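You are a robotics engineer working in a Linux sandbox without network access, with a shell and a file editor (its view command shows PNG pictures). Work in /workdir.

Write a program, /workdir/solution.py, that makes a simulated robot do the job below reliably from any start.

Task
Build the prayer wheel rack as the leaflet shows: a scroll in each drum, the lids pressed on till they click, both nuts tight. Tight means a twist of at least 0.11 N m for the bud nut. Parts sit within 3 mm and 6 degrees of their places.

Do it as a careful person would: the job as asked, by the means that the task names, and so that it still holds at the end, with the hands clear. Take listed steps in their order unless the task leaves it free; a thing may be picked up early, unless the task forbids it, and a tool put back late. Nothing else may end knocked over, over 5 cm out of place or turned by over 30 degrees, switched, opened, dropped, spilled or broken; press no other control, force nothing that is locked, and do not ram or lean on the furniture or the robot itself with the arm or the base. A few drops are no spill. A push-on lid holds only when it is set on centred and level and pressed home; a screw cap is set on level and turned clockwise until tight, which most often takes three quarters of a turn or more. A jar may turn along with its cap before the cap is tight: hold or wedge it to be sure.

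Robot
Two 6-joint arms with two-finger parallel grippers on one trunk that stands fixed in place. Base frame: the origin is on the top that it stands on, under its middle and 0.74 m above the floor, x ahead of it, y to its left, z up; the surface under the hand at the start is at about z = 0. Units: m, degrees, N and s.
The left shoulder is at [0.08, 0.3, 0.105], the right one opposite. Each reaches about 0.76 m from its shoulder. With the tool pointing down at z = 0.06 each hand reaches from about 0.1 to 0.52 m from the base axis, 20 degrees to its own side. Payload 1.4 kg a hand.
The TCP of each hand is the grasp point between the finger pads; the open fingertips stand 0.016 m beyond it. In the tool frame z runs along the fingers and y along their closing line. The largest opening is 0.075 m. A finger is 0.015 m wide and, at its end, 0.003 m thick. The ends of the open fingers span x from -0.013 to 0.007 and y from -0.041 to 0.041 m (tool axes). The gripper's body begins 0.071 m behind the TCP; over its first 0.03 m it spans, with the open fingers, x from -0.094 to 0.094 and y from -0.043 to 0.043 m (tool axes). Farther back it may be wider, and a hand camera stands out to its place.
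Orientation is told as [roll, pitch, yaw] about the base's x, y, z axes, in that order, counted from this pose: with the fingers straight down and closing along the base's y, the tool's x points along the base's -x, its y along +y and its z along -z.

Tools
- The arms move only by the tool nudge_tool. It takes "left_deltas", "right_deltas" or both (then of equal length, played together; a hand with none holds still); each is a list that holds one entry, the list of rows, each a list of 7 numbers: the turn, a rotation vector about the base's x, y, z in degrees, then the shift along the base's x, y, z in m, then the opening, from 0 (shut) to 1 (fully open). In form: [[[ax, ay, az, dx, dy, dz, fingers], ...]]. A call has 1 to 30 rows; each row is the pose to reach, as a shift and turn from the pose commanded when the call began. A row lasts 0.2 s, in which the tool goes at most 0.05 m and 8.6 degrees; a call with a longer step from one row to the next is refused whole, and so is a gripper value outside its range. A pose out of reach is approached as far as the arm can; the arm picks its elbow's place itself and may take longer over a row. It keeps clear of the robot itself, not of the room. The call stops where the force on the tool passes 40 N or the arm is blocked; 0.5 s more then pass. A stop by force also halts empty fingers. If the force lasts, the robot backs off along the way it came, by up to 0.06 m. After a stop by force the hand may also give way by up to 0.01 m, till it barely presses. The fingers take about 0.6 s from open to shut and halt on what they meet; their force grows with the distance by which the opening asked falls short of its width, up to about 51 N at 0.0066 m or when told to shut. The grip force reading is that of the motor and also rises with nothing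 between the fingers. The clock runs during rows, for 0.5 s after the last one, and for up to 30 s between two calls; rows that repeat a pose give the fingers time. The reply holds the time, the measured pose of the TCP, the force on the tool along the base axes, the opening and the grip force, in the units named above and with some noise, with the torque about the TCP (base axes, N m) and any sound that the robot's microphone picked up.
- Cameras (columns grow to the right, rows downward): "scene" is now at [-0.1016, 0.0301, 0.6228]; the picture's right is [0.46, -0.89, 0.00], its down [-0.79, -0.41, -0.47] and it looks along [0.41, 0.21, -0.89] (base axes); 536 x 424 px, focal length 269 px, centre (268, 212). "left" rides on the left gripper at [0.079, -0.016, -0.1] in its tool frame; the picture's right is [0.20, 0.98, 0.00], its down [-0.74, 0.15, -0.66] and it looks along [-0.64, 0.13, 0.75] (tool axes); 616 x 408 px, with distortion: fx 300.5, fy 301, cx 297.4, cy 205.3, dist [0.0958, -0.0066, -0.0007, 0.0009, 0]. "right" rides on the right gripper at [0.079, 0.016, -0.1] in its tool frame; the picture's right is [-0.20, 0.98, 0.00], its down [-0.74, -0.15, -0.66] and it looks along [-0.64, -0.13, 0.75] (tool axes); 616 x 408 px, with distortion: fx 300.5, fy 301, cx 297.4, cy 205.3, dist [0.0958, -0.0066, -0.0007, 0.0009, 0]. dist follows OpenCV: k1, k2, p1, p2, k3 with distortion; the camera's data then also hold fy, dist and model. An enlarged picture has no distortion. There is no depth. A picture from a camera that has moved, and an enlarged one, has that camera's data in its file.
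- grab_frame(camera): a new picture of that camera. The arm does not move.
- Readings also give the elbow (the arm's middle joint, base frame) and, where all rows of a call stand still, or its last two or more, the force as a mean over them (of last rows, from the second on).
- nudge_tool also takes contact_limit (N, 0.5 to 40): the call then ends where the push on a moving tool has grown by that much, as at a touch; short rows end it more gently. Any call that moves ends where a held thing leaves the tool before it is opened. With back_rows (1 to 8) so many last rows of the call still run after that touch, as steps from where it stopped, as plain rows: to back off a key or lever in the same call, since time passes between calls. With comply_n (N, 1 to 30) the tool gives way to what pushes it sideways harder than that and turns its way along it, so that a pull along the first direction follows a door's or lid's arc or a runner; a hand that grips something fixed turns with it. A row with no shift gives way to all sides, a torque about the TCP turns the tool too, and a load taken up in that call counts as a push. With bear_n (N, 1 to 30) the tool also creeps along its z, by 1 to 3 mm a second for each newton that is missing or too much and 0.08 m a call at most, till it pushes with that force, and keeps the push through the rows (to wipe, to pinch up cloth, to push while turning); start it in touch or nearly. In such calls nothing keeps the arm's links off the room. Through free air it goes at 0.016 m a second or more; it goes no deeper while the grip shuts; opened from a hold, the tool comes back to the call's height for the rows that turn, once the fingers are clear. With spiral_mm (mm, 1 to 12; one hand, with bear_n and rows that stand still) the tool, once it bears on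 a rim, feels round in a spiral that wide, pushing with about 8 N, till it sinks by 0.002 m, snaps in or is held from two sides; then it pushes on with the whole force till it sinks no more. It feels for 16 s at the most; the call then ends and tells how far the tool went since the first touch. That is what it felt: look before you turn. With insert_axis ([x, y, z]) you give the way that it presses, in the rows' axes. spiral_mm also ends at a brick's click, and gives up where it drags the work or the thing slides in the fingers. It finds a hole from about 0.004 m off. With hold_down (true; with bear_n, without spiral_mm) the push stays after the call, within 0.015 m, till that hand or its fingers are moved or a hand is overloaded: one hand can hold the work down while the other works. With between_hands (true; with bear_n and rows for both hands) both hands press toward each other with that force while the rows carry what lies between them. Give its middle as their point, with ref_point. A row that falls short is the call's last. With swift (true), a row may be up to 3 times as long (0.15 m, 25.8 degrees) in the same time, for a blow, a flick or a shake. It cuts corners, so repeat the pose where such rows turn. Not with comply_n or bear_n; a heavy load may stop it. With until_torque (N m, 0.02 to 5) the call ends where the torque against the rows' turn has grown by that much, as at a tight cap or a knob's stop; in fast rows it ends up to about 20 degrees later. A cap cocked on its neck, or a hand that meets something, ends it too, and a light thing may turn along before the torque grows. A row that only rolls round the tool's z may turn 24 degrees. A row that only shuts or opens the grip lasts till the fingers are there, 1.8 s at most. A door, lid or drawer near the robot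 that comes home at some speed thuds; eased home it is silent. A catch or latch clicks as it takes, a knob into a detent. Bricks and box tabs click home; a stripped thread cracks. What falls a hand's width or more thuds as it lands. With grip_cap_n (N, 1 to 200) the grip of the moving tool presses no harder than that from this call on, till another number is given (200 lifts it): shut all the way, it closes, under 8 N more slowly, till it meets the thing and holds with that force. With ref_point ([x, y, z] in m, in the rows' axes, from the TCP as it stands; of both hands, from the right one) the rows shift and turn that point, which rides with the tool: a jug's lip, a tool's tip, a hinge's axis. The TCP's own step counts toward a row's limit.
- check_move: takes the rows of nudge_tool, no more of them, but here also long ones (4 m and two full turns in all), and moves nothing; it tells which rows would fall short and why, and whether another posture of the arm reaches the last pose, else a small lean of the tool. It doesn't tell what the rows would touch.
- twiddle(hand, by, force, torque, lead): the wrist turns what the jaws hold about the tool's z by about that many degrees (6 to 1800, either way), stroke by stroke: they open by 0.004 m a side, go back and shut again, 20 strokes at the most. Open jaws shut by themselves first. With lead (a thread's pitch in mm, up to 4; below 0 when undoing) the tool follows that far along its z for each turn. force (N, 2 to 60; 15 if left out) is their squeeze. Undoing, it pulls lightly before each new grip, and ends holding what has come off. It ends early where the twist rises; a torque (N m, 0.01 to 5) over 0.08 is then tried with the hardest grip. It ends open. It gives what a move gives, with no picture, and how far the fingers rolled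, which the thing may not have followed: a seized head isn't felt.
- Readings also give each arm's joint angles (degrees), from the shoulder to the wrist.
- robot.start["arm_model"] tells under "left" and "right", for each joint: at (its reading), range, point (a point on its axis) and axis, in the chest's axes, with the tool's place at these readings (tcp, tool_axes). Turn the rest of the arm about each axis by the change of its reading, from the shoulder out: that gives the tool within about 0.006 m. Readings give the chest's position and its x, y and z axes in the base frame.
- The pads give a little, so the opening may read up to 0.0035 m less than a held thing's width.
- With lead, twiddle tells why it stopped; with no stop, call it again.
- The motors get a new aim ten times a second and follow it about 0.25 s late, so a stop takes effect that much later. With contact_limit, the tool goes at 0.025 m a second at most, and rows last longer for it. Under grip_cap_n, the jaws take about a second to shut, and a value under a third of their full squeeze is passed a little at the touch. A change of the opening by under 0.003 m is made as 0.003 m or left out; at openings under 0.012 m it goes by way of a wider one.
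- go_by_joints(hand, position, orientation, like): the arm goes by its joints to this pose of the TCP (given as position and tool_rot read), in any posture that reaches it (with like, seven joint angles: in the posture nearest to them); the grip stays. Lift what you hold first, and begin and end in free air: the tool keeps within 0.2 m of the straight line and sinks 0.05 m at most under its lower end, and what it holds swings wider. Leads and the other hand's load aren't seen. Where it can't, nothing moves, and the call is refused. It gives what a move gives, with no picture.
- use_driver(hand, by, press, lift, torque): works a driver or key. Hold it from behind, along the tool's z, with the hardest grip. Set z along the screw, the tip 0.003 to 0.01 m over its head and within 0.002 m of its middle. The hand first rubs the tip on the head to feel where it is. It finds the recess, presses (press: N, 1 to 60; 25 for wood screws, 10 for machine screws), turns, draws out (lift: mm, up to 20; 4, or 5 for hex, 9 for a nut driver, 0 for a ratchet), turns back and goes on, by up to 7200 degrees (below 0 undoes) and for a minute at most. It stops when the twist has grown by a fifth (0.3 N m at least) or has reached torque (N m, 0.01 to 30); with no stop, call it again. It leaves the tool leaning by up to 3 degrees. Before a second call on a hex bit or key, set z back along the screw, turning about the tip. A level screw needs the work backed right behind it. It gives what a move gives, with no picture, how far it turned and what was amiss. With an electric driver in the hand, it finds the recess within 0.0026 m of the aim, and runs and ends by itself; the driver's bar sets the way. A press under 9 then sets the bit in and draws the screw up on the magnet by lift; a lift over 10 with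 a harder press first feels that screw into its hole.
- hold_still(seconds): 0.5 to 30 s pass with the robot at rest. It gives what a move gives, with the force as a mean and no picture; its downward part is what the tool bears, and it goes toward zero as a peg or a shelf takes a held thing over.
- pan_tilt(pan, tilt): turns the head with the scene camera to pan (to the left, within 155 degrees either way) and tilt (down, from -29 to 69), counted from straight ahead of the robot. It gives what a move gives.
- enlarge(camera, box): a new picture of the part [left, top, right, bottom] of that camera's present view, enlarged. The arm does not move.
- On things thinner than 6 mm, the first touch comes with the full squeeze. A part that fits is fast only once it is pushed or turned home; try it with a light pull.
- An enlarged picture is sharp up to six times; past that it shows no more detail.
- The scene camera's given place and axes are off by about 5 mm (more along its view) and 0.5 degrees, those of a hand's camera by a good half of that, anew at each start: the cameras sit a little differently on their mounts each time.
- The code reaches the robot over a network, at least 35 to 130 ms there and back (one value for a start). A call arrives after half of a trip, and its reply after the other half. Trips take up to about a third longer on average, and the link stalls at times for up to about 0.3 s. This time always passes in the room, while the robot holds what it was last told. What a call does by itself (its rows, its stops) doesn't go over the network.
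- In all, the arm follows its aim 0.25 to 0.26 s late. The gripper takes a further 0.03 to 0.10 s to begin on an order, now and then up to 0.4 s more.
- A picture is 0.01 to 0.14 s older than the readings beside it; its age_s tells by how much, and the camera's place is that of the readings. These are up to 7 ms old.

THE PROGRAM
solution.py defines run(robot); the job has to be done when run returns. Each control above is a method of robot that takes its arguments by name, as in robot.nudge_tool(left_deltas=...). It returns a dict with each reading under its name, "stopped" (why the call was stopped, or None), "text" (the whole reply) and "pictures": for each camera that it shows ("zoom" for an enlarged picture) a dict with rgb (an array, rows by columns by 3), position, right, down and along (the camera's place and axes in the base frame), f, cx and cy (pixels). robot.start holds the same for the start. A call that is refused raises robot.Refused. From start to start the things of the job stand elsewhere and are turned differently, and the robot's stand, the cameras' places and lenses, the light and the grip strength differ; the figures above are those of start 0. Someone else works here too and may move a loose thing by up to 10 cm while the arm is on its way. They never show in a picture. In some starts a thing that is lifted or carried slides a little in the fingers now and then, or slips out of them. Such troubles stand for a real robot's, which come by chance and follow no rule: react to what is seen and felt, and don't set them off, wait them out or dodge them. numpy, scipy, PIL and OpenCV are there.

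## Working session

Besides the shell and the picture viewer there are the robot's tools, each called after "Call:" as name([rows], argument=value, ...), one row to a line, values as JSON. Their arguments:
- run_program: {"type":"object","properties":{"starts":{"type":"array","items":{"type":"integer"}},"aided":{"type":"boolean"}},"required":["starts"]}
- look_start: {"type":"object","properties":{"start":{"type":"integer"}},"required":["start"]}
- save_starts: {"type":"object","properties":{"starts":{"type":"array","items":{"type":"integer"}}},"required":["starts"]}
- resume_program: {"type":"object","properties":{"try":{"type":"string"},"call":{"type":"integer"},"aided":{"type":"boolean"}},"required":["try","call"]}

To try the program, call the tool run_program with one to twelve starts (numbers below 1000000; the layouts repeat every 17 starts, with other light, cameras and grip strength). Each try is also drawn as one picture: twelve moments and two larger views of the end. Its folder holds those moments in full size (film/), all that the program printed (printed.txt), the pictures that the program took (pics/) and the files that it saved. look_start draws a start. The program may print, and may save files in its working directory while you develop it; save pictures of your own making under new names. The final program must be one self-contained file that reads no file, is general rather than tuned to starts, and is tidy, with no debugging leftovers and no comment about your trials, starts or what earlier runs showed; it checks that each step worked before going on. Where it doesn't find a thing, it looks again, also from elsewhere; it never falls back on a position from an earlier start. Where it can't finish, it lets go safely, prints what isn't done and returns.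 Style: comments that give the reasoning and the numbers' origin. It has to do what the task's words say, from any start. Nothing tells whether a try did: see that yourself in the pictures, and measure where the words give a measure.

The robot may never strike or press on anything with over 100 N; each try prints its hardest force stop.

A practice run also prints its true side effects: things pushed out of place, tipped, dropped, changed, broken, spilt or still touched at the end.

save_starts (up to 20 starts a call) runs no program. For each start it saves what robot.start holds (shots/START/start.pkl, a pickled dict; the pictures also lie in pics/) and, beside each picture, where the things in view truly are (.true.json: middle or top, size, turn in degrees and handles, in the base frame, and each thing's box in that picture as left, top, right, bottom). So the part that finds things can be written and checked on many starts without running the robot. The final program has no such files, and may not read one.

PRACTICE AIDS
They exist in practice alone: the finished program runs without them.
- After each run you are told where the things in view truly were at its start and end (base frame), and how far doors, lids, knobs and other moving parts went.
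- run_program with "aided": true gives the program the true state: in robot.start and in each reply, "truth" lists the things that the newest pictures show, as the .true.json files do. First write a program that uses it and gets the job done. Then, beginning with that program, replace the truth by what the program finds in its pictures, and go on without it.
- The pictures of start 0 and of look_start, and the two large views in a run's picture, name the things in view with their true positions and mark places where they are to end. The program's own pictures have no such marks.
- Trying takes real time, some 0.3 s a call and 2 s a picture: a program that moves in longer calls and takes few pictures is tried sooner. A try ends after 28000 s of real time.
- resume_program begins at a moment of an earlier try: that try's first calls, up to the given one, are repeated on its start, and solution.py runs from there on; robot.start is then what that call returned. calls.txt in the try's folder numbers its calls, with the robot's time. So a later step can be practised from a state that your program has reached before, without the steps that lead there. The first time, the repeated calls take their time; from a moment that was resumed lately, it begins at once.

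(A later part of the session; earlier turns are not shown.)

```bash
cd /workdir; cat src/f_plan.py
```

```text
# ---------------------------------------------------------------------------------------------
# Planning: which arm takes a part at which angle, and by which way it gets there
# ---------------------------------------------------------------------------------------------

YAWS = np.arange(0, 360, 12)
TILTS = (-36, -24, -12, 0, 10, 20, 30, 40, 48, 55)
DROPS = np.array([0, 4, 8, 12, 16, 20, 24, 28, 33, 40]) * MM
RELAY = 3.0  # what it costs to set a part down on the way, on the scale of the other costs


def apart(A, B):
    """For each set of balls in A, its least clearance from the balls B."""
    d = norm(A[..., :, None, :3] - B[..., None, :, :3], axis=-1) - A[..., :, None, 3] - B[..., None, :, 3]
    return d.min((-1, -2))


def from_body(hand, Q, balls):
    """For each posture, the clearance of forearm and hand (balls in tool axes) from the robot itself."""
    limbs, balls = link_balls(hand, Q), carried(forward(hand, Q), balls)
    both = np.concatenate([balls, limbs[:, 6:]], 1)
    feet = np.min([foot.distance(both[..., :3]) for foot in FEET], 0) - both[..., 3]
    return np.min([feet.min(1), apart(both, FIXED_BALLS), apart(balls, limbs[:, :5])], 0)


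def allowed(hand, Q, width):
    """The clearance from itself as the robot judges it: by its readings, and with 11 mm more round
    the fingers and the gripper's body."""
    balls = hand_balls(hand, width)[::-2]
    balls[:, 3] += 0.011 * (balls[:, 2] > -0.1)
    # A wrist over the base's axis would leave open which way the base joint turns.
    wrist = apply(turn(2, -Q[:, 0]), links(hand, Q)[3][:, None, :3, 3] - base_of(hand))[:, 0, 0]
    return np.minimum(from_body(hand, Q, balls), wrist - 0.02)


def from_things(rig, balls, arm, skip):
    """For each set of balls, its clearance from the table and from what stands on it."""
    P, r = balls[..., :3], balls[..., 3]
    d = np.minimum(rig.from_clutter(P), P[..., 2] + 0.012 * (r < 3.5 * MM)) - r  # tips may skim the table
    for thing in rig.things:
        if thing is not skip and thing.carrier is not arm:
            pose = thing.pose()
            near = (norm(P - pose[:3, 3], axis=-1) - r < thing.size + 0.05) & (P[..., 2] - r < pose[2, 3] + 0.18)
            local = apply(inv(pose), P[near])
            d[near] = np.minimum(d[near], np.min([s.distance(local) for s in thing.shapes], 0) - r[near])
    return d.min(-1)


def room(rig, arm, Q, width, load=None, skip=None, present=False):
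    """For each posture, the least clearance of arm, hand and load (balls in tool axes) from all else.
    The other arm counts as it stands at present, or else by the column that it can't get out of the way."""
    if not 0 < len(Q) <= 200:  # in batches, to keep the arrays small
        batches = [room(rig, arm, Q[i:i + 200], width, load, skip, present) for i in range(0, len(Q), 200)]
        return np.concatenate([[]] + batches)
    true, balls = arm.true(Q), hand_balls(arm.hand, width)
    balls = balls if load is None else np.vstack([balls, load])
    tool = forward(arm.hand, true)
    both = np.concatenate([carried(tool, balls), link_balls(arm.hand, true)[:, 6:]], 1)
    least = np.min([from_things(rig, both, arm, skip), allowed(arm.hand, Q, width),
                    from_body(arm.hand, true, balls[::-2]) + 4 * MM], 0)
    base = base_of(rig.other(arm).hand)
    other = rig.other(arm).balls(every=10) if present else chain(base + 0.04 * UP, base + 0.3 * UP, 0.045, 6)
    other = other[norm(other[:, None, :3] - tool[:, :3, 3], axis=-1).min(1) < 0.4]
    return np.minimum(least, apart(both, other) - 0.02) if len(other) else least  # both arms' places are unsure


def burden(arm):
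    """The balls of an arm's load in tool axes, if it has one."""
    return carried(arm.load.local(), part_balls(arm.load.name)) if arm.load else None


def lifted(arm, T, height):
    """Poses that far above T (either may be an array). Where the arm can't keep the orientation up
    there, with a few degrees and millimetres to spare, the tool leans outward. Close to the arm's
    own base it also moves outward, once the fingers are clear, or the camera would meet the arm."""
    height, away = np.asarray(height)[..., None], (T[..., :3, 3] - base_of(arm.hand)) * [1, 1, 0]
    out, about = T + 0 * height[..., None], turn(2, heading(away))
    out[..., :3, 3] += height * UP + unit(away) * np.clip(height - 0.03, 0, 0.03) * ramp(norm(away, axis=-1)[..., None], 0.14, 0.11)
    for lean in (4, 8, 14, 22, 32):
        Q = arm.posture(out)
        short = (room_in_joints(Q) < 3) | (spare_reach(Q) < 3 * MM)
        if not short.any():
            break
        out[..., :3, :3] = np.where(short[..., None, None], about @ turn(1, -lean) @ inv(about) @ T, out)[..., :3, :3]
    return out


def tip_height(T):
    """How high the fingertips' lowest corner is with the tool at T (or at each of an array of poses)."""
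    z, back, front = FINGER[0][:3]
    return apply(T, np.array([[back, 0, z], [front, 0, z]]) * MM)[..., 2].min(-1)


def grasp(tilt, low, pad, along=0.0):
    """The tool's pose in an upright part's axes, the tips' lowest corner at the height low."""
    R = pointing(0, tilt)
    return shift(along - apply(R, pad)[0], 0, low - tip_height(R)) @ R


def grasps(kind):
    """The ways to hold a kind of part, and their costs: 20 degrees of tilt set the pads plumb."""
    alongs = (0, -0.03, 0.03) if kind.name == "rail" else (0,)
    found = [(grasp(tilt, kind.low, kind.pad, along), ((tilt - 18) / 35) ** 2 + 30 * abs(along))
             for tilt in TILTS for along in alongs]
    # Far out, the camera under the hand meets the table. It does so later if the very tips take
    # a tall part at its top.
    if kind.height > 0.03:
        found += [(grasp(tilt, kind.height - 0.011, np.array([0, 0, 0.012])), 3.0) for tilt in (55, 59, 63)]
    return tuple(map(np.array, zip(*found)))


def headings(kind):
    return turn(2, (0, 180) if kind.name == "rail" else YAWS)


def open_width(kind):
    return kind.width + 0.018  # the hand is lined up to about 4 mm before it comes down


def posture_cost(Q):
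    """Far from the joints' limits, with a straight wrist and with reach to spare is best, so that
    a part that sits a little off can still be lined up. Infinite where out of reach."""
    margin = room_in_joints(Q)
    cost = 2.5 * np.exp(-np.maximum(margin, 0) / 7) + 3 * np.exp(-spare_reach(Q) / 0.012)
    return np.where(margin > 2, cost + (Q[..., 4] / 50) ** 2 + (Q[..., 5] / 130) ** 2, np.inf)


def pose_cost(arm, poses):
    """The postures for these poses, and their cost. What is like a pose that has failed costs more."""
    Q = arm.posture(poses)
    cost = posture_cost(Q)
    for T in arm.shunned:
        turned = 3 - (poses[:, :3, :3] * T[:3, :3]).sum((1, 2))  # about the angle squared
        cost += 2.5 * np.exp(-turned / 0.2 - (norm(poses[:, :2, 3] - T[:2, 3], axis=1) / 0.06) ** 2)
    return Q, cost


def tightness(clearance):
    return np.where(clearance > 0, 3 * np.exp(-np.maximum(clearance, 0) / 0.005), np.inf)


def blindness(rig, arm, Q, points, skip):
    """A cost for each posture in which something stands between the camera and its point."""
    eyes = (forward(arm.hand, arm.true(Q)) @ arm.lens)[:, :3, 3]
    sight = points[:, None] + (eyes - points)[:, None] * np.linspace(0.15, 0.9, 12)[:, None]
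    return 2.5 * ramp(from_things(rig, np.pad(sight, ((0, 0), (0, 0), (0, 1))), arm, skip), 0.008, -0.003)


def table_costs(rig, arm, kind, poses, skip=None):
    """What it costs to come down to each of these tool poses on the table with open fingers."""
    flat = poses.reshape(-1, 4, 4)
    Q, cost = pose_cost(arm, flat)
    fine = np.flatnonzero(np.isfinite(cost))
    top = arm.posture(lifted(arm, flat[fine], 0.06))
    fine, top = fine[room_in_joints(top) > 2], top[room_in_joints(top) > 2]
    total, both = np.full(len(flat), np.inf), (Q[fine], top)
    clear = np.minimum(*(room(rig, arm, q, open_width(kind), skip=skip) for q in both))
    blind = np.maximum(*(blindness(rig, arm, q, apply(flat[fine], kind.pad[None])[:, 0], skip) for q in both))
    total[fine] = cost[fine] + tightness(clear) + blind + 0.7 * np.maximum(1 - tip_height(flat[fine]) / MM, 0)
    return total.reshape(poses.shape[:-2])


def seat_costs(rig, arm, kind, poses, skip=None):
    """For tool poses that hold a part on its seat: the cost, and how far above the seat the hand has
    to let go. Only bush, drum and scroll may slide the rest of the way."""
    flat, rise = poses.reshape(-1, 4, 4), kind.tip - kind.seat
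    cost = pose_cost(arm, shift(z=rise + 0.008) @ flat)[1]
    total, drop = np.full(len(flat), np.inf), np.zeros(len(flat))
    for height in DROPS if kind.name in ("bush", "drum", "scroll") else DROPS[:1]:
        fine = np.flatnonzero(cost + 60 * height < total)
        Q = arm.posture(shift(z=height + (kind.rest - kind.seat) / 2) @ flat[fine])
        fine, Q = fine[room_in_joints(Q) > 2], Q[room_in_joints(Q) > 2]
        here = cost[fine] + 60 * height + 0.5 * tightness(room(rig, arm, Q, kind.width + 0.007, skip=skip) - MM)
        if kind.name == "lid" and len(Q):  # the commands that press it home have to be allowed too
            Q = Q + arm.bearing(Q, kind.pad, PRESSES[-1])
            here += 3 * ramp(np.minimum(allowed(arm.hand, Q, kind.width) / MM, 3 * room_in_joints(Q)), 12, -12)
        drop[fine[here < total[fine]]] = height
        total[fine] = np.minimum(total[fine], here)
    return total.reshape(poses.shape[:-2]), drop.reshape(poses.shape[:-2])


def free_spots(rig, part, clear_of=None):
    """Poses on bare table between the arms where a part can be set down to be taken anew."""
    known = np.array([t.pose()[:2, 3] for t in rig.things] + [base_of(hand)[:2] for hand in SIDE], np.float32)
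    hull, outline_balls, found = cv2.convexHull(known), part_balls(part.name), []
    bare = cv2.erode(cv2.morphologyEx(rig.bare.astype(np.uint8), cv2.MORPH_CLOSE, disc(4)), disc(3))
    yaws = range(0, 180, 30) if part.name == "rail" else (0,)
    for x, y, yaw in itertools.product(np.arange(0.12, 0.44, 0.03), np.arange(-0.24, 0.25, 0.03), yaws):
        T = shift(x, y) @ turn(2, yaw)
        P = apply(T, outline_balls[:, :3])
        if cv2.pointPolygonTest(hull, (x, y), True) > -0.05 and sample(bare, (P[:, 1::-1] - GRID[0, 0, 1::-1]) / CELL).all():
            found.append((T, P))
    P = np.array([P for _, P in found]).reshape(len(found), -1, 3)
    gaps = [t.shapes[0].distance(apply(inv(t.pose()), P)).min(1) - 0.05 * (t is clear_of)
            for t in rig.things if t is not part]
    gaps += [s.distance(P).min(1) for s in FEET] + [rig.from_clutter(P).min(1)]
    score = np.minimum(np.min(gaps, 0), 0.06) - 0.1 * np.array([abs(T[1, 3]) + abs(T[0, 3] - 0.25) for T, _ in found])
    spots = []
    for i in np.argsort(-score):
        if np.min(gaps, 0)[i] > 0.02 and all(norm(found[i][0] - T) > 0.07 for T in spots) and len(spots) < 8:
            spots.append(found[i][0])
    return spots


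def seat_of(rig, kind, place):
    return rig.stand.pose() @ shift(place * MM, 0, kind.seat)


def hold_costs(rig, part, pose):
    """By arm and hold: what it costs to take a part from this pose on the table, and with which
    facing. In a tight corner finer steps are tried, and a sideways lean, which the pads square out."""
    holds, liking = grasps(part.kind)
    facings, extra = headings(part.kind), 0.0
    for _ in range(1 + (part.name in ROUND)):
        poses = pose @ facings @ holds[:, None]
        costs = np.array([table_costs(rig, arm, part.kind, poses, part) for arm in rig.arms]) + liking[:, None] + extra
        best = costs.min(2), facings[costs.argmin(2)]
        if costs.min() < 2.5:
            break
        leans, pivot = np.repeat([0, -6, 6], 60), shift(z=part.kind.low)
        facings, extra = turn(2, np.arange(180) * 6) @ pivot @ turn(0, leans) @ inv(pivot), np.abs(leans) / 6
    return best


def in_the_way(rig, part, cost):
    """A loose neighbour without which a part would be so much easier to take that moving it pays."""
    for other in rig.loose() if cost > RELAY + 1 else ():
        near = other.shapes[0].distance(apply(inv(other.pose()), part.pose()[:3, 3])) < 0.13
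        if near and other is not part and not other.tilt:
            rig.things.remove(other)
            without = hold_costs(rig, part, part.pose())[0].min()
            rig.things.append(other)
            if without + RELAY < cost:
                return other
    return None


def choose(rig, parts, places):
    """What to take next, and how: (part, place, arm, hold, facing, spot). The tool's pose in the part's
    axes is facing @ hold. With a spot the part is only set down there: it is in the way of another
    one, or no single hold suits both the table and the stand."""
    kind = parts[0].kind
    takes, facings = zip(*(hold_costs(rig, part, part.pose()) for part in parts))
    holds, liking = grasps(kind)
    gives = [np.array([seat_costs(rig, arm, kind, seat_of(rig, kind, place) @ headings(kind) @ holds[:, None])[0].min(1)
                       for arm in rig.arms]) for place in places]
    direct = np.array([[(take + give).min() for give in gives] for take in takes])
    relayed = np.array([[take.min() + (give + liking).min() + RELAY for give in gives] for take in takes])
    costs = np.minimum(np.minimum(direct, relayed), 99)
    count = min(costs.shape)
    pairs = min((list(zip(p, s)) for p in itertools.combinations(range(len(parts)), count)
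                 for s in itertools.permutations(range(len(places)), count)), key=lambda pairs: sum(costs[p] for p in pairs))
    i, j = min(pairs, key=lambda pair: costs[pair])
    options = [(takes[i] + gives[j], facings[i], parts[i], None)]
    for spot in free_spots(rig, parts[i]) if relayed[i, j] < direct[i, j] else ():
        there = hold_costs(rig, parts[i], spot)[0]
        options.append((takes[i] + there + (there + gives[j]).min() + RELAY, facings[i], parts[i], spot))
    other = in_the_way(rig, parts[i], takes[i].min())
    if other:
        take, facing = hold_costs(rig, other, other.pose())
        options += [(take + hold_costs(rig, other, spot)[0], facing, other, spot)
                    for spot in free_spots(rig, other, clear_of=parts[i])]
    total, facing, part, spot = min(options, key=lambda option: option[0].min())
    a, g = np.unravel_index(total.argmin(), total.shape)
    log("PLAN", part.name, part.pose()[:3, 3], places[j], rig.arms[a].hand, "grasp", g, "facing %.0f lean %.0f" % (heading(facing[a, g][:, 0]), 57.3 * facing[a, g][2, 1]), "cost %.2f take %.2f give %.2f" % (total.min(), takes[i].min(), gives[j].min()), None if spot is None else spot[:2, 3], other and other.name)  #DEV
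    if not np.isfinite(total.min()):
        raise Setback(f"no arm can take the {kind.name} to its place")
    return part, places[j], rig.arms[a], grasps(part.kind)[0][g], facing[a, g], spot


def outcome(kind, tilts):
    """For a fallen part that is let go at these tilts: the rest that it comes to, and a cost for what
    is then left to do. The hand swings through some 90 degrees at a time, if it stands favourably."""
    tilts, rests = np.abs((tilts + 180) % 360 - 180)[..., None], np.array((0,) + kind.rests)
    costs = np.where((rests > 0) | (tilts < kind.rights), RELAY * rests / 70 + np.abs(tilts - rests) / 20, np.inf)
    return rests[costs.argmin(-1)], costs.min(-1)


def choose_turn(rig, part, spots):
    """The arm, the hold and the facing with which to take a part that has fallen over, so that a
    swing of the hand about the fingers' closing line brings it nearest to upright on one of the spots."""
    kind, pad = part.kind, shift(*-part.kind.pad)
    slants, tilts = np.arange(-180, 180, 6), np.arange(-42, 49, 6)  # of the fingers: to its axis, to the plumb
    holds, facings = shift(z=kind.waist) @ pointing(0, slants) @ pad, turn(2, (0, 180) if part.tilt % 180 else YAWS)
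    poses = part.pose() @ facings @ holds[:, None]
    downward, options = poses[..., 2, 2] < -0.6, []
    ends = np.array([spot @ shift(z=max(kind.waist, 0.011)) @ pointing(YAWS, tilts[:, None]) @ pad for spot in spots])
    for arm in rig.arms:
        take = np.full(downward.shape, np.inf)
        take[downward] = table_costs(rig, arm, kind, poses[downward], part)
        give = table_costs(rig, arm, kind, ends, part).min((0, 2)) + outcome(kind, slants[:, None] - tilts)[1]
        total = take + give.min(1)[:, None]
        g, h = np.unravel_index(total.argmin(), total.shape)
        log("TURN", part.name, part.middle(), part.tilt, arm.hand, "cost %.2f take %.2f" % (total[g, h], take[g, h]), "slant", slants[g], "facing", h, "end tilt", tilts[give[g].argmin()])  #DEV
        options.append((total[g, h], arm, holds[g], facings[h]))
    cost, *choice = min(options, key=lambda option: option[0])
    if not np.isfinite(cost):
        raise Setback(f"no arm can get at the {part.name} that has fallen over")
    return choice


def choose_hold(rig, part):
    """The arm, the hold and the facing with which to grip a part where it sits on the stand."""
    holds, liking = grasps(part.kind)
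    poses = part.pose() @ headings(part.kind) @ holds[:, None]
    costs = np.array([seat_costs(rig, arm, part.kind, poses, part)[0] + liking[:, None] for arm in rig.arms])
    if not np.isfinite(costs.min()):
        raise Setback(f"no arm can get at the {part.name}")
    a, g, h = np.unravel_index(costs.argmin(), costs.shape)
    return rig.arms[a], holds[g], headings(part.kind)[h]


def choose_stroke(rig, nut):
    """The arm, the hold and the clockwise run of facings with which to turn a nut on its stud."""
    yaws, options = -np.arange(0, 360, 7.5), []
    for arm, (hold, liking) in itertools.product(rig.arms, zip(*grasps(nut.kind))):
        Q, cost = pose_cost(arm, nut.pose() @ turn(2, yaws) @ hold)
        fine = np.isfinite(cost)
        cost[fine] += liking + tightness(room(rig, arm, Q[fine], open_width(nut.kind), skip=nut))
        for count in (25, 21, 17, 13, 9, 6):
            mean = np.mean([np.roll(cost, -k) for k in range(count)], 0)
            options.append((mean.min() + 25 / count, arm, hold, yaws[mean.argmin()] + yaws[:count]))
    cost, *choice = min(options, key=lambda option: option[0])
    log("STROKE", choice[0].hand, "cost %.2f" % cost, choice[2][[0, -1]], "tilt %.0f" % np.degrees(np.arccos(-choice[1][2, 2])))  #DEV
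    if not np.isfinite(cost):
        raise Setback("no arm can turn the nut")
    return choice


def tucked(arm, base, reach=0.23):
    """A posture drawn in toward the arm's base, the fingertips well above the stand and the jars."""
    place = shift(*base_of(arm.hand)[:2]) @ turn(2, base) @ shift(reach, 0, 0.21)
    return inverse(arm.hand, place @ pointing(0, 22))


def travel(rig, arm, goal, alone=False):
    """Go to a posture by the way that best combines shortness and clearance. The ways tried first
    lead up and in from both ends; if none of them is clear, their corners are varied at random."""
    if room_in_joints(goal) < 0:
        raise Setback("a pose is out of reach")
    if not alone:
        park(rig, rig.other(arm), arm.balls(goal, every=10))
    arm.regain_track()
    load, width, escapes, rated = burden(arm), max(arm.width, arm.opening * OPEN), [], []
    for q in (arm.q, goal):
        T = forward(arm.hand, arm.true(q))
        high, home = arm.posture(lifted(arm, T, max(0.19 - T[2, 3], 0.02))), tucked(arm, q[0])
        escapes.append([[], [home]] + [[high], [high, home]] * bool(room_in_joints(high) > 2))
    ways = [out + back[::-1] + [goal] for out in escapes[0] for back in escapes[1]]
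    ends = room(rig, arm, np.array([arm.q, goal]), width, load, present=True)
    for _ in range(5):
        for way in ways:
            path = arm.spaced(way, 0.025, 10, arm.q)
            clear = room(rig, arm, path, width, load, present=True)
            cost = 0.04 * len(path) + np.exp(-np.maximum(clear, -0.03) / 0.012).sum() + 30 * (clear.min() < 0)
            rated.append((cost, clear.min(), way, path))
        rated.sort(key=lambda entry: entry[0])
        for cost, least, way, path in [entry for entry in rated if entry[1] > min(*ends, 0.006) - 0.003][:3]:
            probe = path[np.linspace(0, len(path) - 1, min(len(path), 30)).astype(int)]
            log("travel", arm.hand, "try", _, "rows", len(path), "room %.3f" % least, ends, goal)  #DEV
            if least > min(ends[0], 0) - 0.004 and arm.reachable(probe) == len(probe):
                return arm.swing(way)
        ways = [[np.clip(q + rig.chance.normal(size=6) * 15, LIMITS[0] + 8, LIMITS[1] - 8)
                 for q in way[:-1] or [(arm.q + goal) / 2]] + [goal] for _, _, way, _ in rated[:4] * 5]
    raise Setback(f"no clear way for the {arm.hand} arm")


def park(rig, arm, clear_of=None):
    """Draw an arm in and turn it outward, as far as what stands beside the table allows. Its elbow
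    then leans back, so it stays farther out where the other arm (given as balls) needs that room."""
    Q = np.array([tucked(arm, outward * SIDE[arm.hand], reach) for reach in (0.23, 0.36) for outward in (60, 45, 30, 15, 0)])
    there = np.abs(Q - arm.q).max(1) < 3
    merit = np.minimum(room(rig, arm, Q, OPEN, burden(arm), present=True), 0.03) + 2 * MM * there
    if clear_of is not None:
        merit += 0.5 * np.minimum(apart(arm.balls(Q, every=10), clear_of), 0.07)
    if not there[merit.argmax()]:
        travel(rig, arm, Q[merit.argmax()], alone=True)


def outlooks(rig, arm, point, distances, margin):
    """Postures from which the hand's camera sees a point above the fingers in its picture."""
    aims = [apply(arm.lens, d * unit(np.array([0, -0.3, 1]))) for d in distances]
    poses = np.array([shift(*point) @ pointing(YAWS, tilt) @ shift(*-aim)
                      for tilt in range(-30, 50, 10) for aim in aims]).reshape(-1, 4, 4)
    Q = arm.posture(poses)
    Q = Q[(room_in_joints(Q) > 5) & (np.abs(Q[:, 4]) < 45) & (np.abs(Q[:, 0]) < 110)]
    clear = room(rig, arm, Q, OPEN)
    return Q[clear > np.clip(0.75 * clear.max(initial=0), 0.02, margin)]


def vantage(rig, point, cells, weights):
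    """An arm and a posture from which a point is in plain sight, with as many as can be of these
    other points, and seen steeply, since less is then hidden; and which of them are in view."""
    for arm in rig.arms[::1 if point[1] > 0 else -1]:
        Q = outlooks(rig, arm, point, (0.22, 0.3, 0.42, 0.56), 0.04) if not arm.load else []
        if len(Q):
            cameras = forward(arm.hand, arm.true(Q)) @ arm.lens
            x, y, depth = np.moveaxis(apply(inv(cameras), cells), -1, 0)
            shown = (np.abs(x) < 0.9 * depth) & (np.abs(y / depth + 0.3) < 0.3) & (depth < 0.6)  # above the fingers
            merit = (shown * unit(cameras[:, None, :3, 3] - cells)[..., 2] ** 2) @ weights / weights.sum()
            best = np.argmax(merit - 0.1 * posture_cost(Q) - 0.2 * blindness(rig, arm, Q, np.tile(point, (len(Q), 1)), None))
            return arm, Q[best], shown[best]
    raise Setback("no hand can look there")
```

```bash
cd /workdir; cat src/g_skills.py
```

```text
# ---------------------------------------------------------------------------------------------
# Handling. Every move near a part ends with a picture and is corrected from it.
# ---------------------------------------------------------------------------------------------

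def examine(rig, view, thing, *doubts):
    """Find a thing in a view. A small part's distance shows only in its size, so it is enlarged."""
    if not rig.observe(view, thing, *doubts):
        return False
    if thing.name in ROUND:
        rig.observe(rig.closer(view, thing.middle(), 0.042 if thing.name == "drum" else 0.03), thing)
    return True


def look(rig, arm, thing=None):
    """Find the arm's load, and a thing on the table, in one picture of the hand's camera."""
    view = rig.picture(arm)
    if arm.load and not examine(rig, view, arm.load, *IN_HAND):
        raise Setback(f"the {arm.load.name} isn't seen in the fingers")
    if thing:
        planned = thing.pose()
        if not examine(rig, view, thing, *ON_TABLE):
            if thing in rig.loose():
                rig.lose(thing)
            raise Setback(f"the {thing.name} isn't seen where it was")
        if norm((thing.pose() - planned)[:3, 3]) > 0.015:  # more than the plan's margins allow for
            raise Setback(f"the {thing.name} isn't where the move was planned")
    return view


def align(rig, arm, thing, goal, point, degrees, mm, slack=0.2):
    """Look and correct till the tool is at goal() within these limits, judged at one of its points.
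    With each try the limits grow by the share slack, for a stretched arm can't be set so finely."""
    for attempt in range(6):
        look(rig, arm, thing)
        off = norm(miss(arm.pose(), goal(), point) / np.sqrt(np.diag(spread(degrees, mm))))
        log("align", thing.name, attempt, "off %.2f" % off, miss(arm.pose(), goal(), point) * np.r_[[57.3] * 3, [1000] * 3])  #DEV
        if off < 1 + slack * attempt:
            return
        arm.settle(goal())
    raise Setback(f"the {arm.hand} hand doesn't come to rest at the {thing.name}")


def rise(arm, height):
    """Lift the hand straight up; it leans only from where the wrist can't go on without."""
    arm.follow(arm.posture(lifted(arm, arm.pose(), np.linspace(0, height, int(height / 0.015) + 2)[1:])), learn=0)


def check_grip(arm, kind):
    """The pads give by up to 3.5 mm; outside of that the fingers hold something else, or nothing."""
    if not -4.5 * MM < arm.width - kind.width < 2 * MM:
        raise Setback(f"the fingers read {arm.width / MM:.1f} mm on a {kind.name}")


def reach_for(rig, arm, part, goal):
    """Bring the open fingers round a part; goal(height) is the tool's pose that far above the hold."""
    kind, arm.aim = part.kind, goal()
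    arm.opening = open_width(kind) / OPEN
    travel(rig, arm, arm.posture(lifted(arm, goal(), 0.06)))
    look(rig, arm, part)
    top = carried(part.pose(), part_balls(part.name))[:, 2:].sum(1).max()
    above = top + 0.007 - tip_height(goal())  # the fingertips just clear the part
    lean = inv(goal(above)) @ lifted(arm, goal(), above)
    arm.line(goal(above) @ lean)
    align(rig, arm, part, lambda: goal(above) @ lean, kind.pad, 3, (4, 4, 5))
    if part.doubtful and part.name in ROUND and not part.carrier:
        if not rig.confirm(rig.closer(rig.picture(arm), part.middle(), 0.05), part):
            raise Setback(f"the {part.name} lies another way up than it seemed from afar")
    arm.line(goal(), 0.008)
    align(rig, arm, part, goal, kind.pad, 2, (2.2, 2.2, 2))


def grip(rig, arm, part, hold, facing):
    kind = part.kind
    reach_for(rig, arm, part, lambda height=0.0: shift(z=height) @ part.pose() @ facing @ hold)
    # The pads centre the part and square it to themselves; its other offsets stay as they were.
    offset = gap(inv(hold), inv(arm.pose()) @ part.pose() @ facing) * [0, 1, 0, 1, 0, 1]
    arm.set_fingers(0, kind.grip)
    log("grip", kind.name, arm.width)  #DEV
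    check_grip(arm, kind)
    part.put(arm, inv(hold) @ step(offset), spread((0.7, 1.2, 0.5), (1.2, 0.5, 1.2)), part.tilt)
    arm.load = part


def take(rig, arm, part, hold, facing):
    grip(rig, arm, part, hold, facing)
    rise(arm, 0.06)
    check_grip(arm, part.kind)
    look(rig, arm)
    log("held", part.name, gap(inv(hold), part.local()) * np.r_[[57.3] * 3, [1000] * 3])  #DEV


def let_go(arm, *where):
    """Open a little and note where the load now is, as for Thing.put."""
    part, width, arm.load = arm.load, arm.load.kind.width, None
    part.put(*where)
    arm.set_fingers(width + 0.007)


def set_down(rig, arm, spots):
    """Put the load on the handiest of these free spots. One that had fallen over is turned as far
    toward upright as the hand can go; failing that, its top toward the arm suits the next try best."""
    part, grasped = arm.load, inv(arm.load.local())
    tilts = np.array([t for t in range(-180, 180, 6) if (turn(1, t) @ grasped)[2, 2] < -0.6] if part.tilt else [0])
    rests, left = outcome(part.kind, tilts) if part.tilt else (tilts, tilts)
    flats = np.reshape([spot @ headings(part.kind) for spot in spots], (-1, 1, 4, 4))
    poses = flats @ np.array([lying(part.name, tilt) for tilt in tilts])
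    inward = (unit(poses[..., :2, 2]) * unit(base_of(arm.hand)[:2] - poses[..., :2, 3])).sum(-1)
    costs = table_costs(rig, arm, part.kind, shift(z=2 * MM) @ poses @ grasped) + left + 0.75 * (1 - inward) * (rests % 180 > 0)
    if not np.isfinite(costs).any():
        raise Setback(f"the {part.name} can't be set down as it is held")
    i, j = np.unravel_index(costs.argmin(), costs.shape)

    def goal(height):
        return shift(z=height) @ poses[i, j] @ inv(part.local())

    arm.aim = goal(0)
    travel(rig, arm, arm.posture(lifted(arm, goal(0), 0.06)))
    check_grip(arm, part.kind)
    view = rig.picture(arm)
    examine(rig, view, part, *IN_HAND)  # if it isn't made out, the table will show where it is
    for landmark in rig.loose() + [rig.stand]:  # they tell how high the hand truly is here
        if rig.in_sight(view, landmark):
            rig.observe(view, landmark)
    arm.line(goal(0.012))
    arm.line(goal(-3 * MM), 0.005, learn=0)
    off = (part.pose() - poses[i, j])[:3, 3]
    log("set down", part.name, part.middle(), "off", off / MM, "tilt", tilts[j], "rest", rests[j], "cost %.2f" % costs[i, j])  #DEV
    if off[2] > 8 * MM:
        raise Setback(f"the {part.name} doesn't get down to the table")
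    spot = shift(*off[:2]) @ flats[i, 0] @ turn(2, 180 * (tilts[j] < 0))
    part.doubtful = bool(part.tilt)
    let_go(arm, None, spot, on_table(8, 5) if part.tilt else on_table(2, 1), rests[j])
    rise(arm, 0.06)
    look(rig, arm, part)


def gauge(rig, arm, place, facing):
    """Stand the held nut on the rail for a moment. That tells its distance from the camera, which
    pictures alone give only to some 3 mm: too little to tell the stud's top from its thread."""
    nut = arm.load

    def spot():  # midway between the stud and the next hole
        return seat_of(rig, nut.kind, 0.8 * place) @ facing

    arm.line(shift(z=0.008) @ spot() @ inv(nut.local()))
    look(rig, arm, rig.stand)
    arm.line(shift(z=-0.005) @ spot() @ inv(nut.local()), 0.004, learn=0)
    look(rig, arm, rig.stand)
    log("gauge", gap(spot(), nut.pose()) * np.r_[[57.3] * 3, [1000] * 3]); truth_error(rig, arm, nut)  #DEV
    if abs(gap(spot(), nut.pose())[5]) > 4.5 * MM:
        raise Setback("the nut didn't come to stand on the rail")
    rig.belief.impose(lambda: inv(spot()) @ nut.pose(), np.r_[rig.stand.slots(), nut.slots()], np.eye(4),
                      spread((1, 1, 90), (100, 100, 0.2)))
    log("gauged", gap(spot(), nut.pose()) * np.r_[[57.3] * 3, [1000] * 3], rig.belief.x[nut.bias]); truth_error(rig, arm, nut)  #DEV
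    rise(arm, 0.018)


def thread(rig, arm, place, facing):
    """Bring the load's hole over the tip of its spindle or stud, and a little way down on it."""
    part, kind = arm.load, arm.load.kind
    tip = kind.tip - kind.seat

    def goal(height, offset=np.eye(4)):
        return shift(z=height) @ seat_of(rig, kind, place) @ facing @ offset @ inv(part.local())

    arm.aim = goal(0)
    travel(rig, arm, arm.posture(lifted(arm, goal(tip + 0.008), 0.016)))
    check_grip(arm, kind)
    look(rig, arm, rig.stand)
    if kind.name == "nut":
        gauge(rig, arm, place, facing)
    push, enough = (6 * MM, NUT_ENTERS / 2 * MM) if kind.name == "nut" else (9 * MM, 3.5 * MM)
    # A hole catches the pointed tip within 2.4 mm or more. The camera looks along the part's x and
    # is least sure of that, so after a miss the aim is shifted that way first.
    for x, y in ((0, 0), (2, 0), (-2, 0), (0, 2), (0, -2), (4, 0), (-4, 0)):
        offset = shift(x * MM, y * MM)
        arm.settle(goal(tip + 0.005, offset))
        align(rig, arm, rig.stand, lambda: goal(tip + 0.005, offset), part.local()[:3, 3],
              (1.5, 1.5, 0.4) if kind.name == "rail" else (1.5, 1.5, 10), (0.9, 0.9, 3), slack=0.4)
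        truth_error(rig, arm, part); checkpoint(rig, "hover " + kind.name)  #DEV
        arm.line(goal(tip - push, offset), 0.004, learn=0)
        check_grip(arm, kind)
        rig.belief.loosen(rig.stand.slot, on_table(0.5, 0.2))
        look(rig, arm, rig.stand)
        error = gap(seat_of(rig, kind, place) @ shift(z=tip) @ facing, part.pose())
        log("threaded", kind.name, x, y, error * np.r_[[57.3] * 3, [1000] * 3]); truth_error(rig, arm, part)  #DEV
        if norm(error[3:5]) < 6 * MM and error[5] < -enough:  # too near to have gone down beside the tip
            part.place = place
            return
        arm.line(goal(tip + 0.008, offset), learn=0)
        look(rig, arm, rig.stand)
    raise Setback(f"the {kind.name} didn't go onto the tip")


def height_left(rig, part):
    """How far above its seat a part on the stand is."""
    return (part.pose() - seat_of(rig, part.kind, part.place))[2, 3]


def press_home(rig, arm):
    """Press the lid down, harder and harder, till it clicks."""
    rest, knob = arm.command, apply(arm.load.local(), 0.02 * UP)
    for force in PRESSES:
        if not rig.clicked:
            arm.send([rest + arm.bearing(arm.q, knob, force)] * 3)
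            log("press", force, arm.force, rig.clicked)  #DEV
    arm.send([rest] * 2)


def leave(rig, arm):
    """Let go of a part on its spindle or stud, and see that it lies where it should."""
    part, kind = arm.load, arm.load.kind
    facing = turn(2, heading((inv(rig.stand.pose()) @ part.pose())[:3, 0]))
    let_go(arm, rig.stand, shift(part.place * MM, 0, kind.rest) @ facing, spread((0.5, 0.5, 0.1), (0.4, 0.4, 1)))
    rig.belief.loosen(rig.stand.slot, on_table(0.7, 0.3))
    view = rig.picture(arm)
    rig.observe(view, rig.stand)
    seen = examine(rig, view, part, 0.0, spread((2, 2, 0.1), (1, 1, 10)))
    log("SEATED", kind.name, part.place, seen, part.local()[:3, 3] / MM); truth_error(rig, arm, part)  #DEV
    # The drum's rim, 8 mm above the scroll's top, can pass for it.
    if part.local()[2, 3] - kind.rest > (12 if kind.name == "scroll" else 3) * MM:
        raise Setback(f"the {kind.name} sticks above its seat")
    if kind.name == "lid" and not rig.clicked:
        raise Setback("the lid didn't click")
    if kind.name != "nut":
        rig.finish(part)


def seat(rig, arm, drop=0.0):
    """Lower a threaded part to that far above its seat, and leave it. The spindle guides it now,
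    and knows better than the camera where it belongs, so the hand just goes straight down."""
    part, kind = arm.load, arm.load.kind
    arm.line(shift(z=drop + kind.rest - kind.seat - height_left(rig, part)) @ arm.pose(), 0.01, learn=0)
    checkpoint(rig, "lowered " + kind.name)  #DEV
    if kind.name == "lid":
        press_home(rig, arm)
    leave(rig, arm)
    rise(arm, max(kind.tip - kind.seat - drop, kind.height) - kind.low + 0.025)


def put_on(rig, arm, places):
    """Put the load on the handiest of these places of the stand."""
    part, kind = arm.load, arm.load.kind
    poses = np.array([seat_of(rig, kind, place) @ headings(kind) for place in places]) @ inv(part.local())
    costs, drops = seat_costs(rig, arm, kind, poses)
    if not np.isfinite(costs.min()):
        raise Setback(f"the {kind.name} can't be put on as it is held")
    i, j = np.unravel_index(costs.argmin(), costs.shape)
    log("put_on", kind.name, places[i], "facing", j, "drop", drops[i, j], "cost %.2f" % costs.min())  #DEV
    thread(rig, arm, places[i], headings(kind)[j])
    seat(rig, arm, drops[i, j])


def reseat(rig, part):
    """Take a part anew where it was left on its spindle, and push it the rest of the way."""
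    arm, hold, facing = choose_hold(rig, part)
    grip(rig, arm, part, hold, facing)
    seat(rig, arm)


def tighten(rig, nut):
    """Screw a nut down stroke by stroke, turning the tilted hand about the stud, till it is tight."""
    arm, hold, arc = choose_stroke(rig, nut)
    kind = nut.kind

    def goal(height=0.0, yaw=arc[0]):
        return shift(z=height) @ nut.pose() @ turn(2, yaw) @ hold

    def twist(yaws, height=-2 * MM, **options):
        """Turn through these facings, pressing down lightly, and read the torque about the stud."""
        arm.follow(arm.posture(goal(height, np.array(yaws))), learn=0, **options)
        value = (arm.torque + np.cross((arm.pose() - nut.pose())[:3, 3], arm.force))[2]
        log("twist", "%.0f %.3f" % (arc[0] - yaws[-1], value), "width %.1f" % (arm.width / MM))  #DEV
        return value

    reach_for(rig, arm, nut, goal)
    free = [twist([yaw], 0) for yaw in arc[1:5]][1:]  # what the joints' friction alone reads
    arm.follow(arm.posture(goal(0, arc[4::-1])))
    for _ in range(int(TURNS * 360 / (arc[0] - arc[-1]))):
        checkpoint(rig, "stroke")  #DEV
        align(rig, arm, rig.stand, goal, kind.pad, 3, (2.2, 2.2, 2.5))
        examine(rig, rig.picture(arm), nut, spread(0.1, (0.05, 0.05, 0.5)))
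        log("stroke", "height %.1f" % (height_left(rig, nut) / MM), "idle %.3f" % np.median(free)); truth_error(rig, arm, nut, True)  #DEV
        # Each stroke begins as a short trial with a firm grip, under which the fingers slip only
        # at 0.3 N m or more. If the nut is free, the rest is turned with a grip that slips at a
        # quarter of that, so that the loose stand isn't dragged round when the nut meets the rail.
        arm.set_fingers(0, 35)
        check_grip(arm, kind)
        idle, yaw = np.median(free), arc[2]
        extra = [twist(arc[1:3]) - idle]
        while extra[-1] > TIGHT / 2.5 and sorted([0] + extra)[-2] < TIGHT and len(extra) < 7:
            yaw -= 3
            extra.append(twist([yaw]) - idle)
        tight = sorted([0] + extra)[-2] >= TIGHT  # twice, for one reading may be a stray one
        if not tight:
            free += [idle + extra[-1]] * bool(extra[-1] < TIGHT / 2.5)
            twist(np.r_[yaw, arc[arc < yaw]], grip_cap_n=8)
        arm.set_fingers(kind.width + 0.012)
        if tight:
            break
        arm.follow(arm.posture(goal(0, arc[::-1])), learn=0)
    else:
        raise Setback("the nut doesn't get tight")
    look(rig, arm, rig.stand)
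    log("TIGHT", np.array(extra), "height %.1f" % (height_left(rig, nut) / MM)); truth_error(rig, arm, nut, True)  #DEV
    if height_left(rig, nut) > 2.5 * MM:
        raise Setback("the nut sticks above the rail")
    rig.finish(nut)
    rise(arm, 0.05)
```

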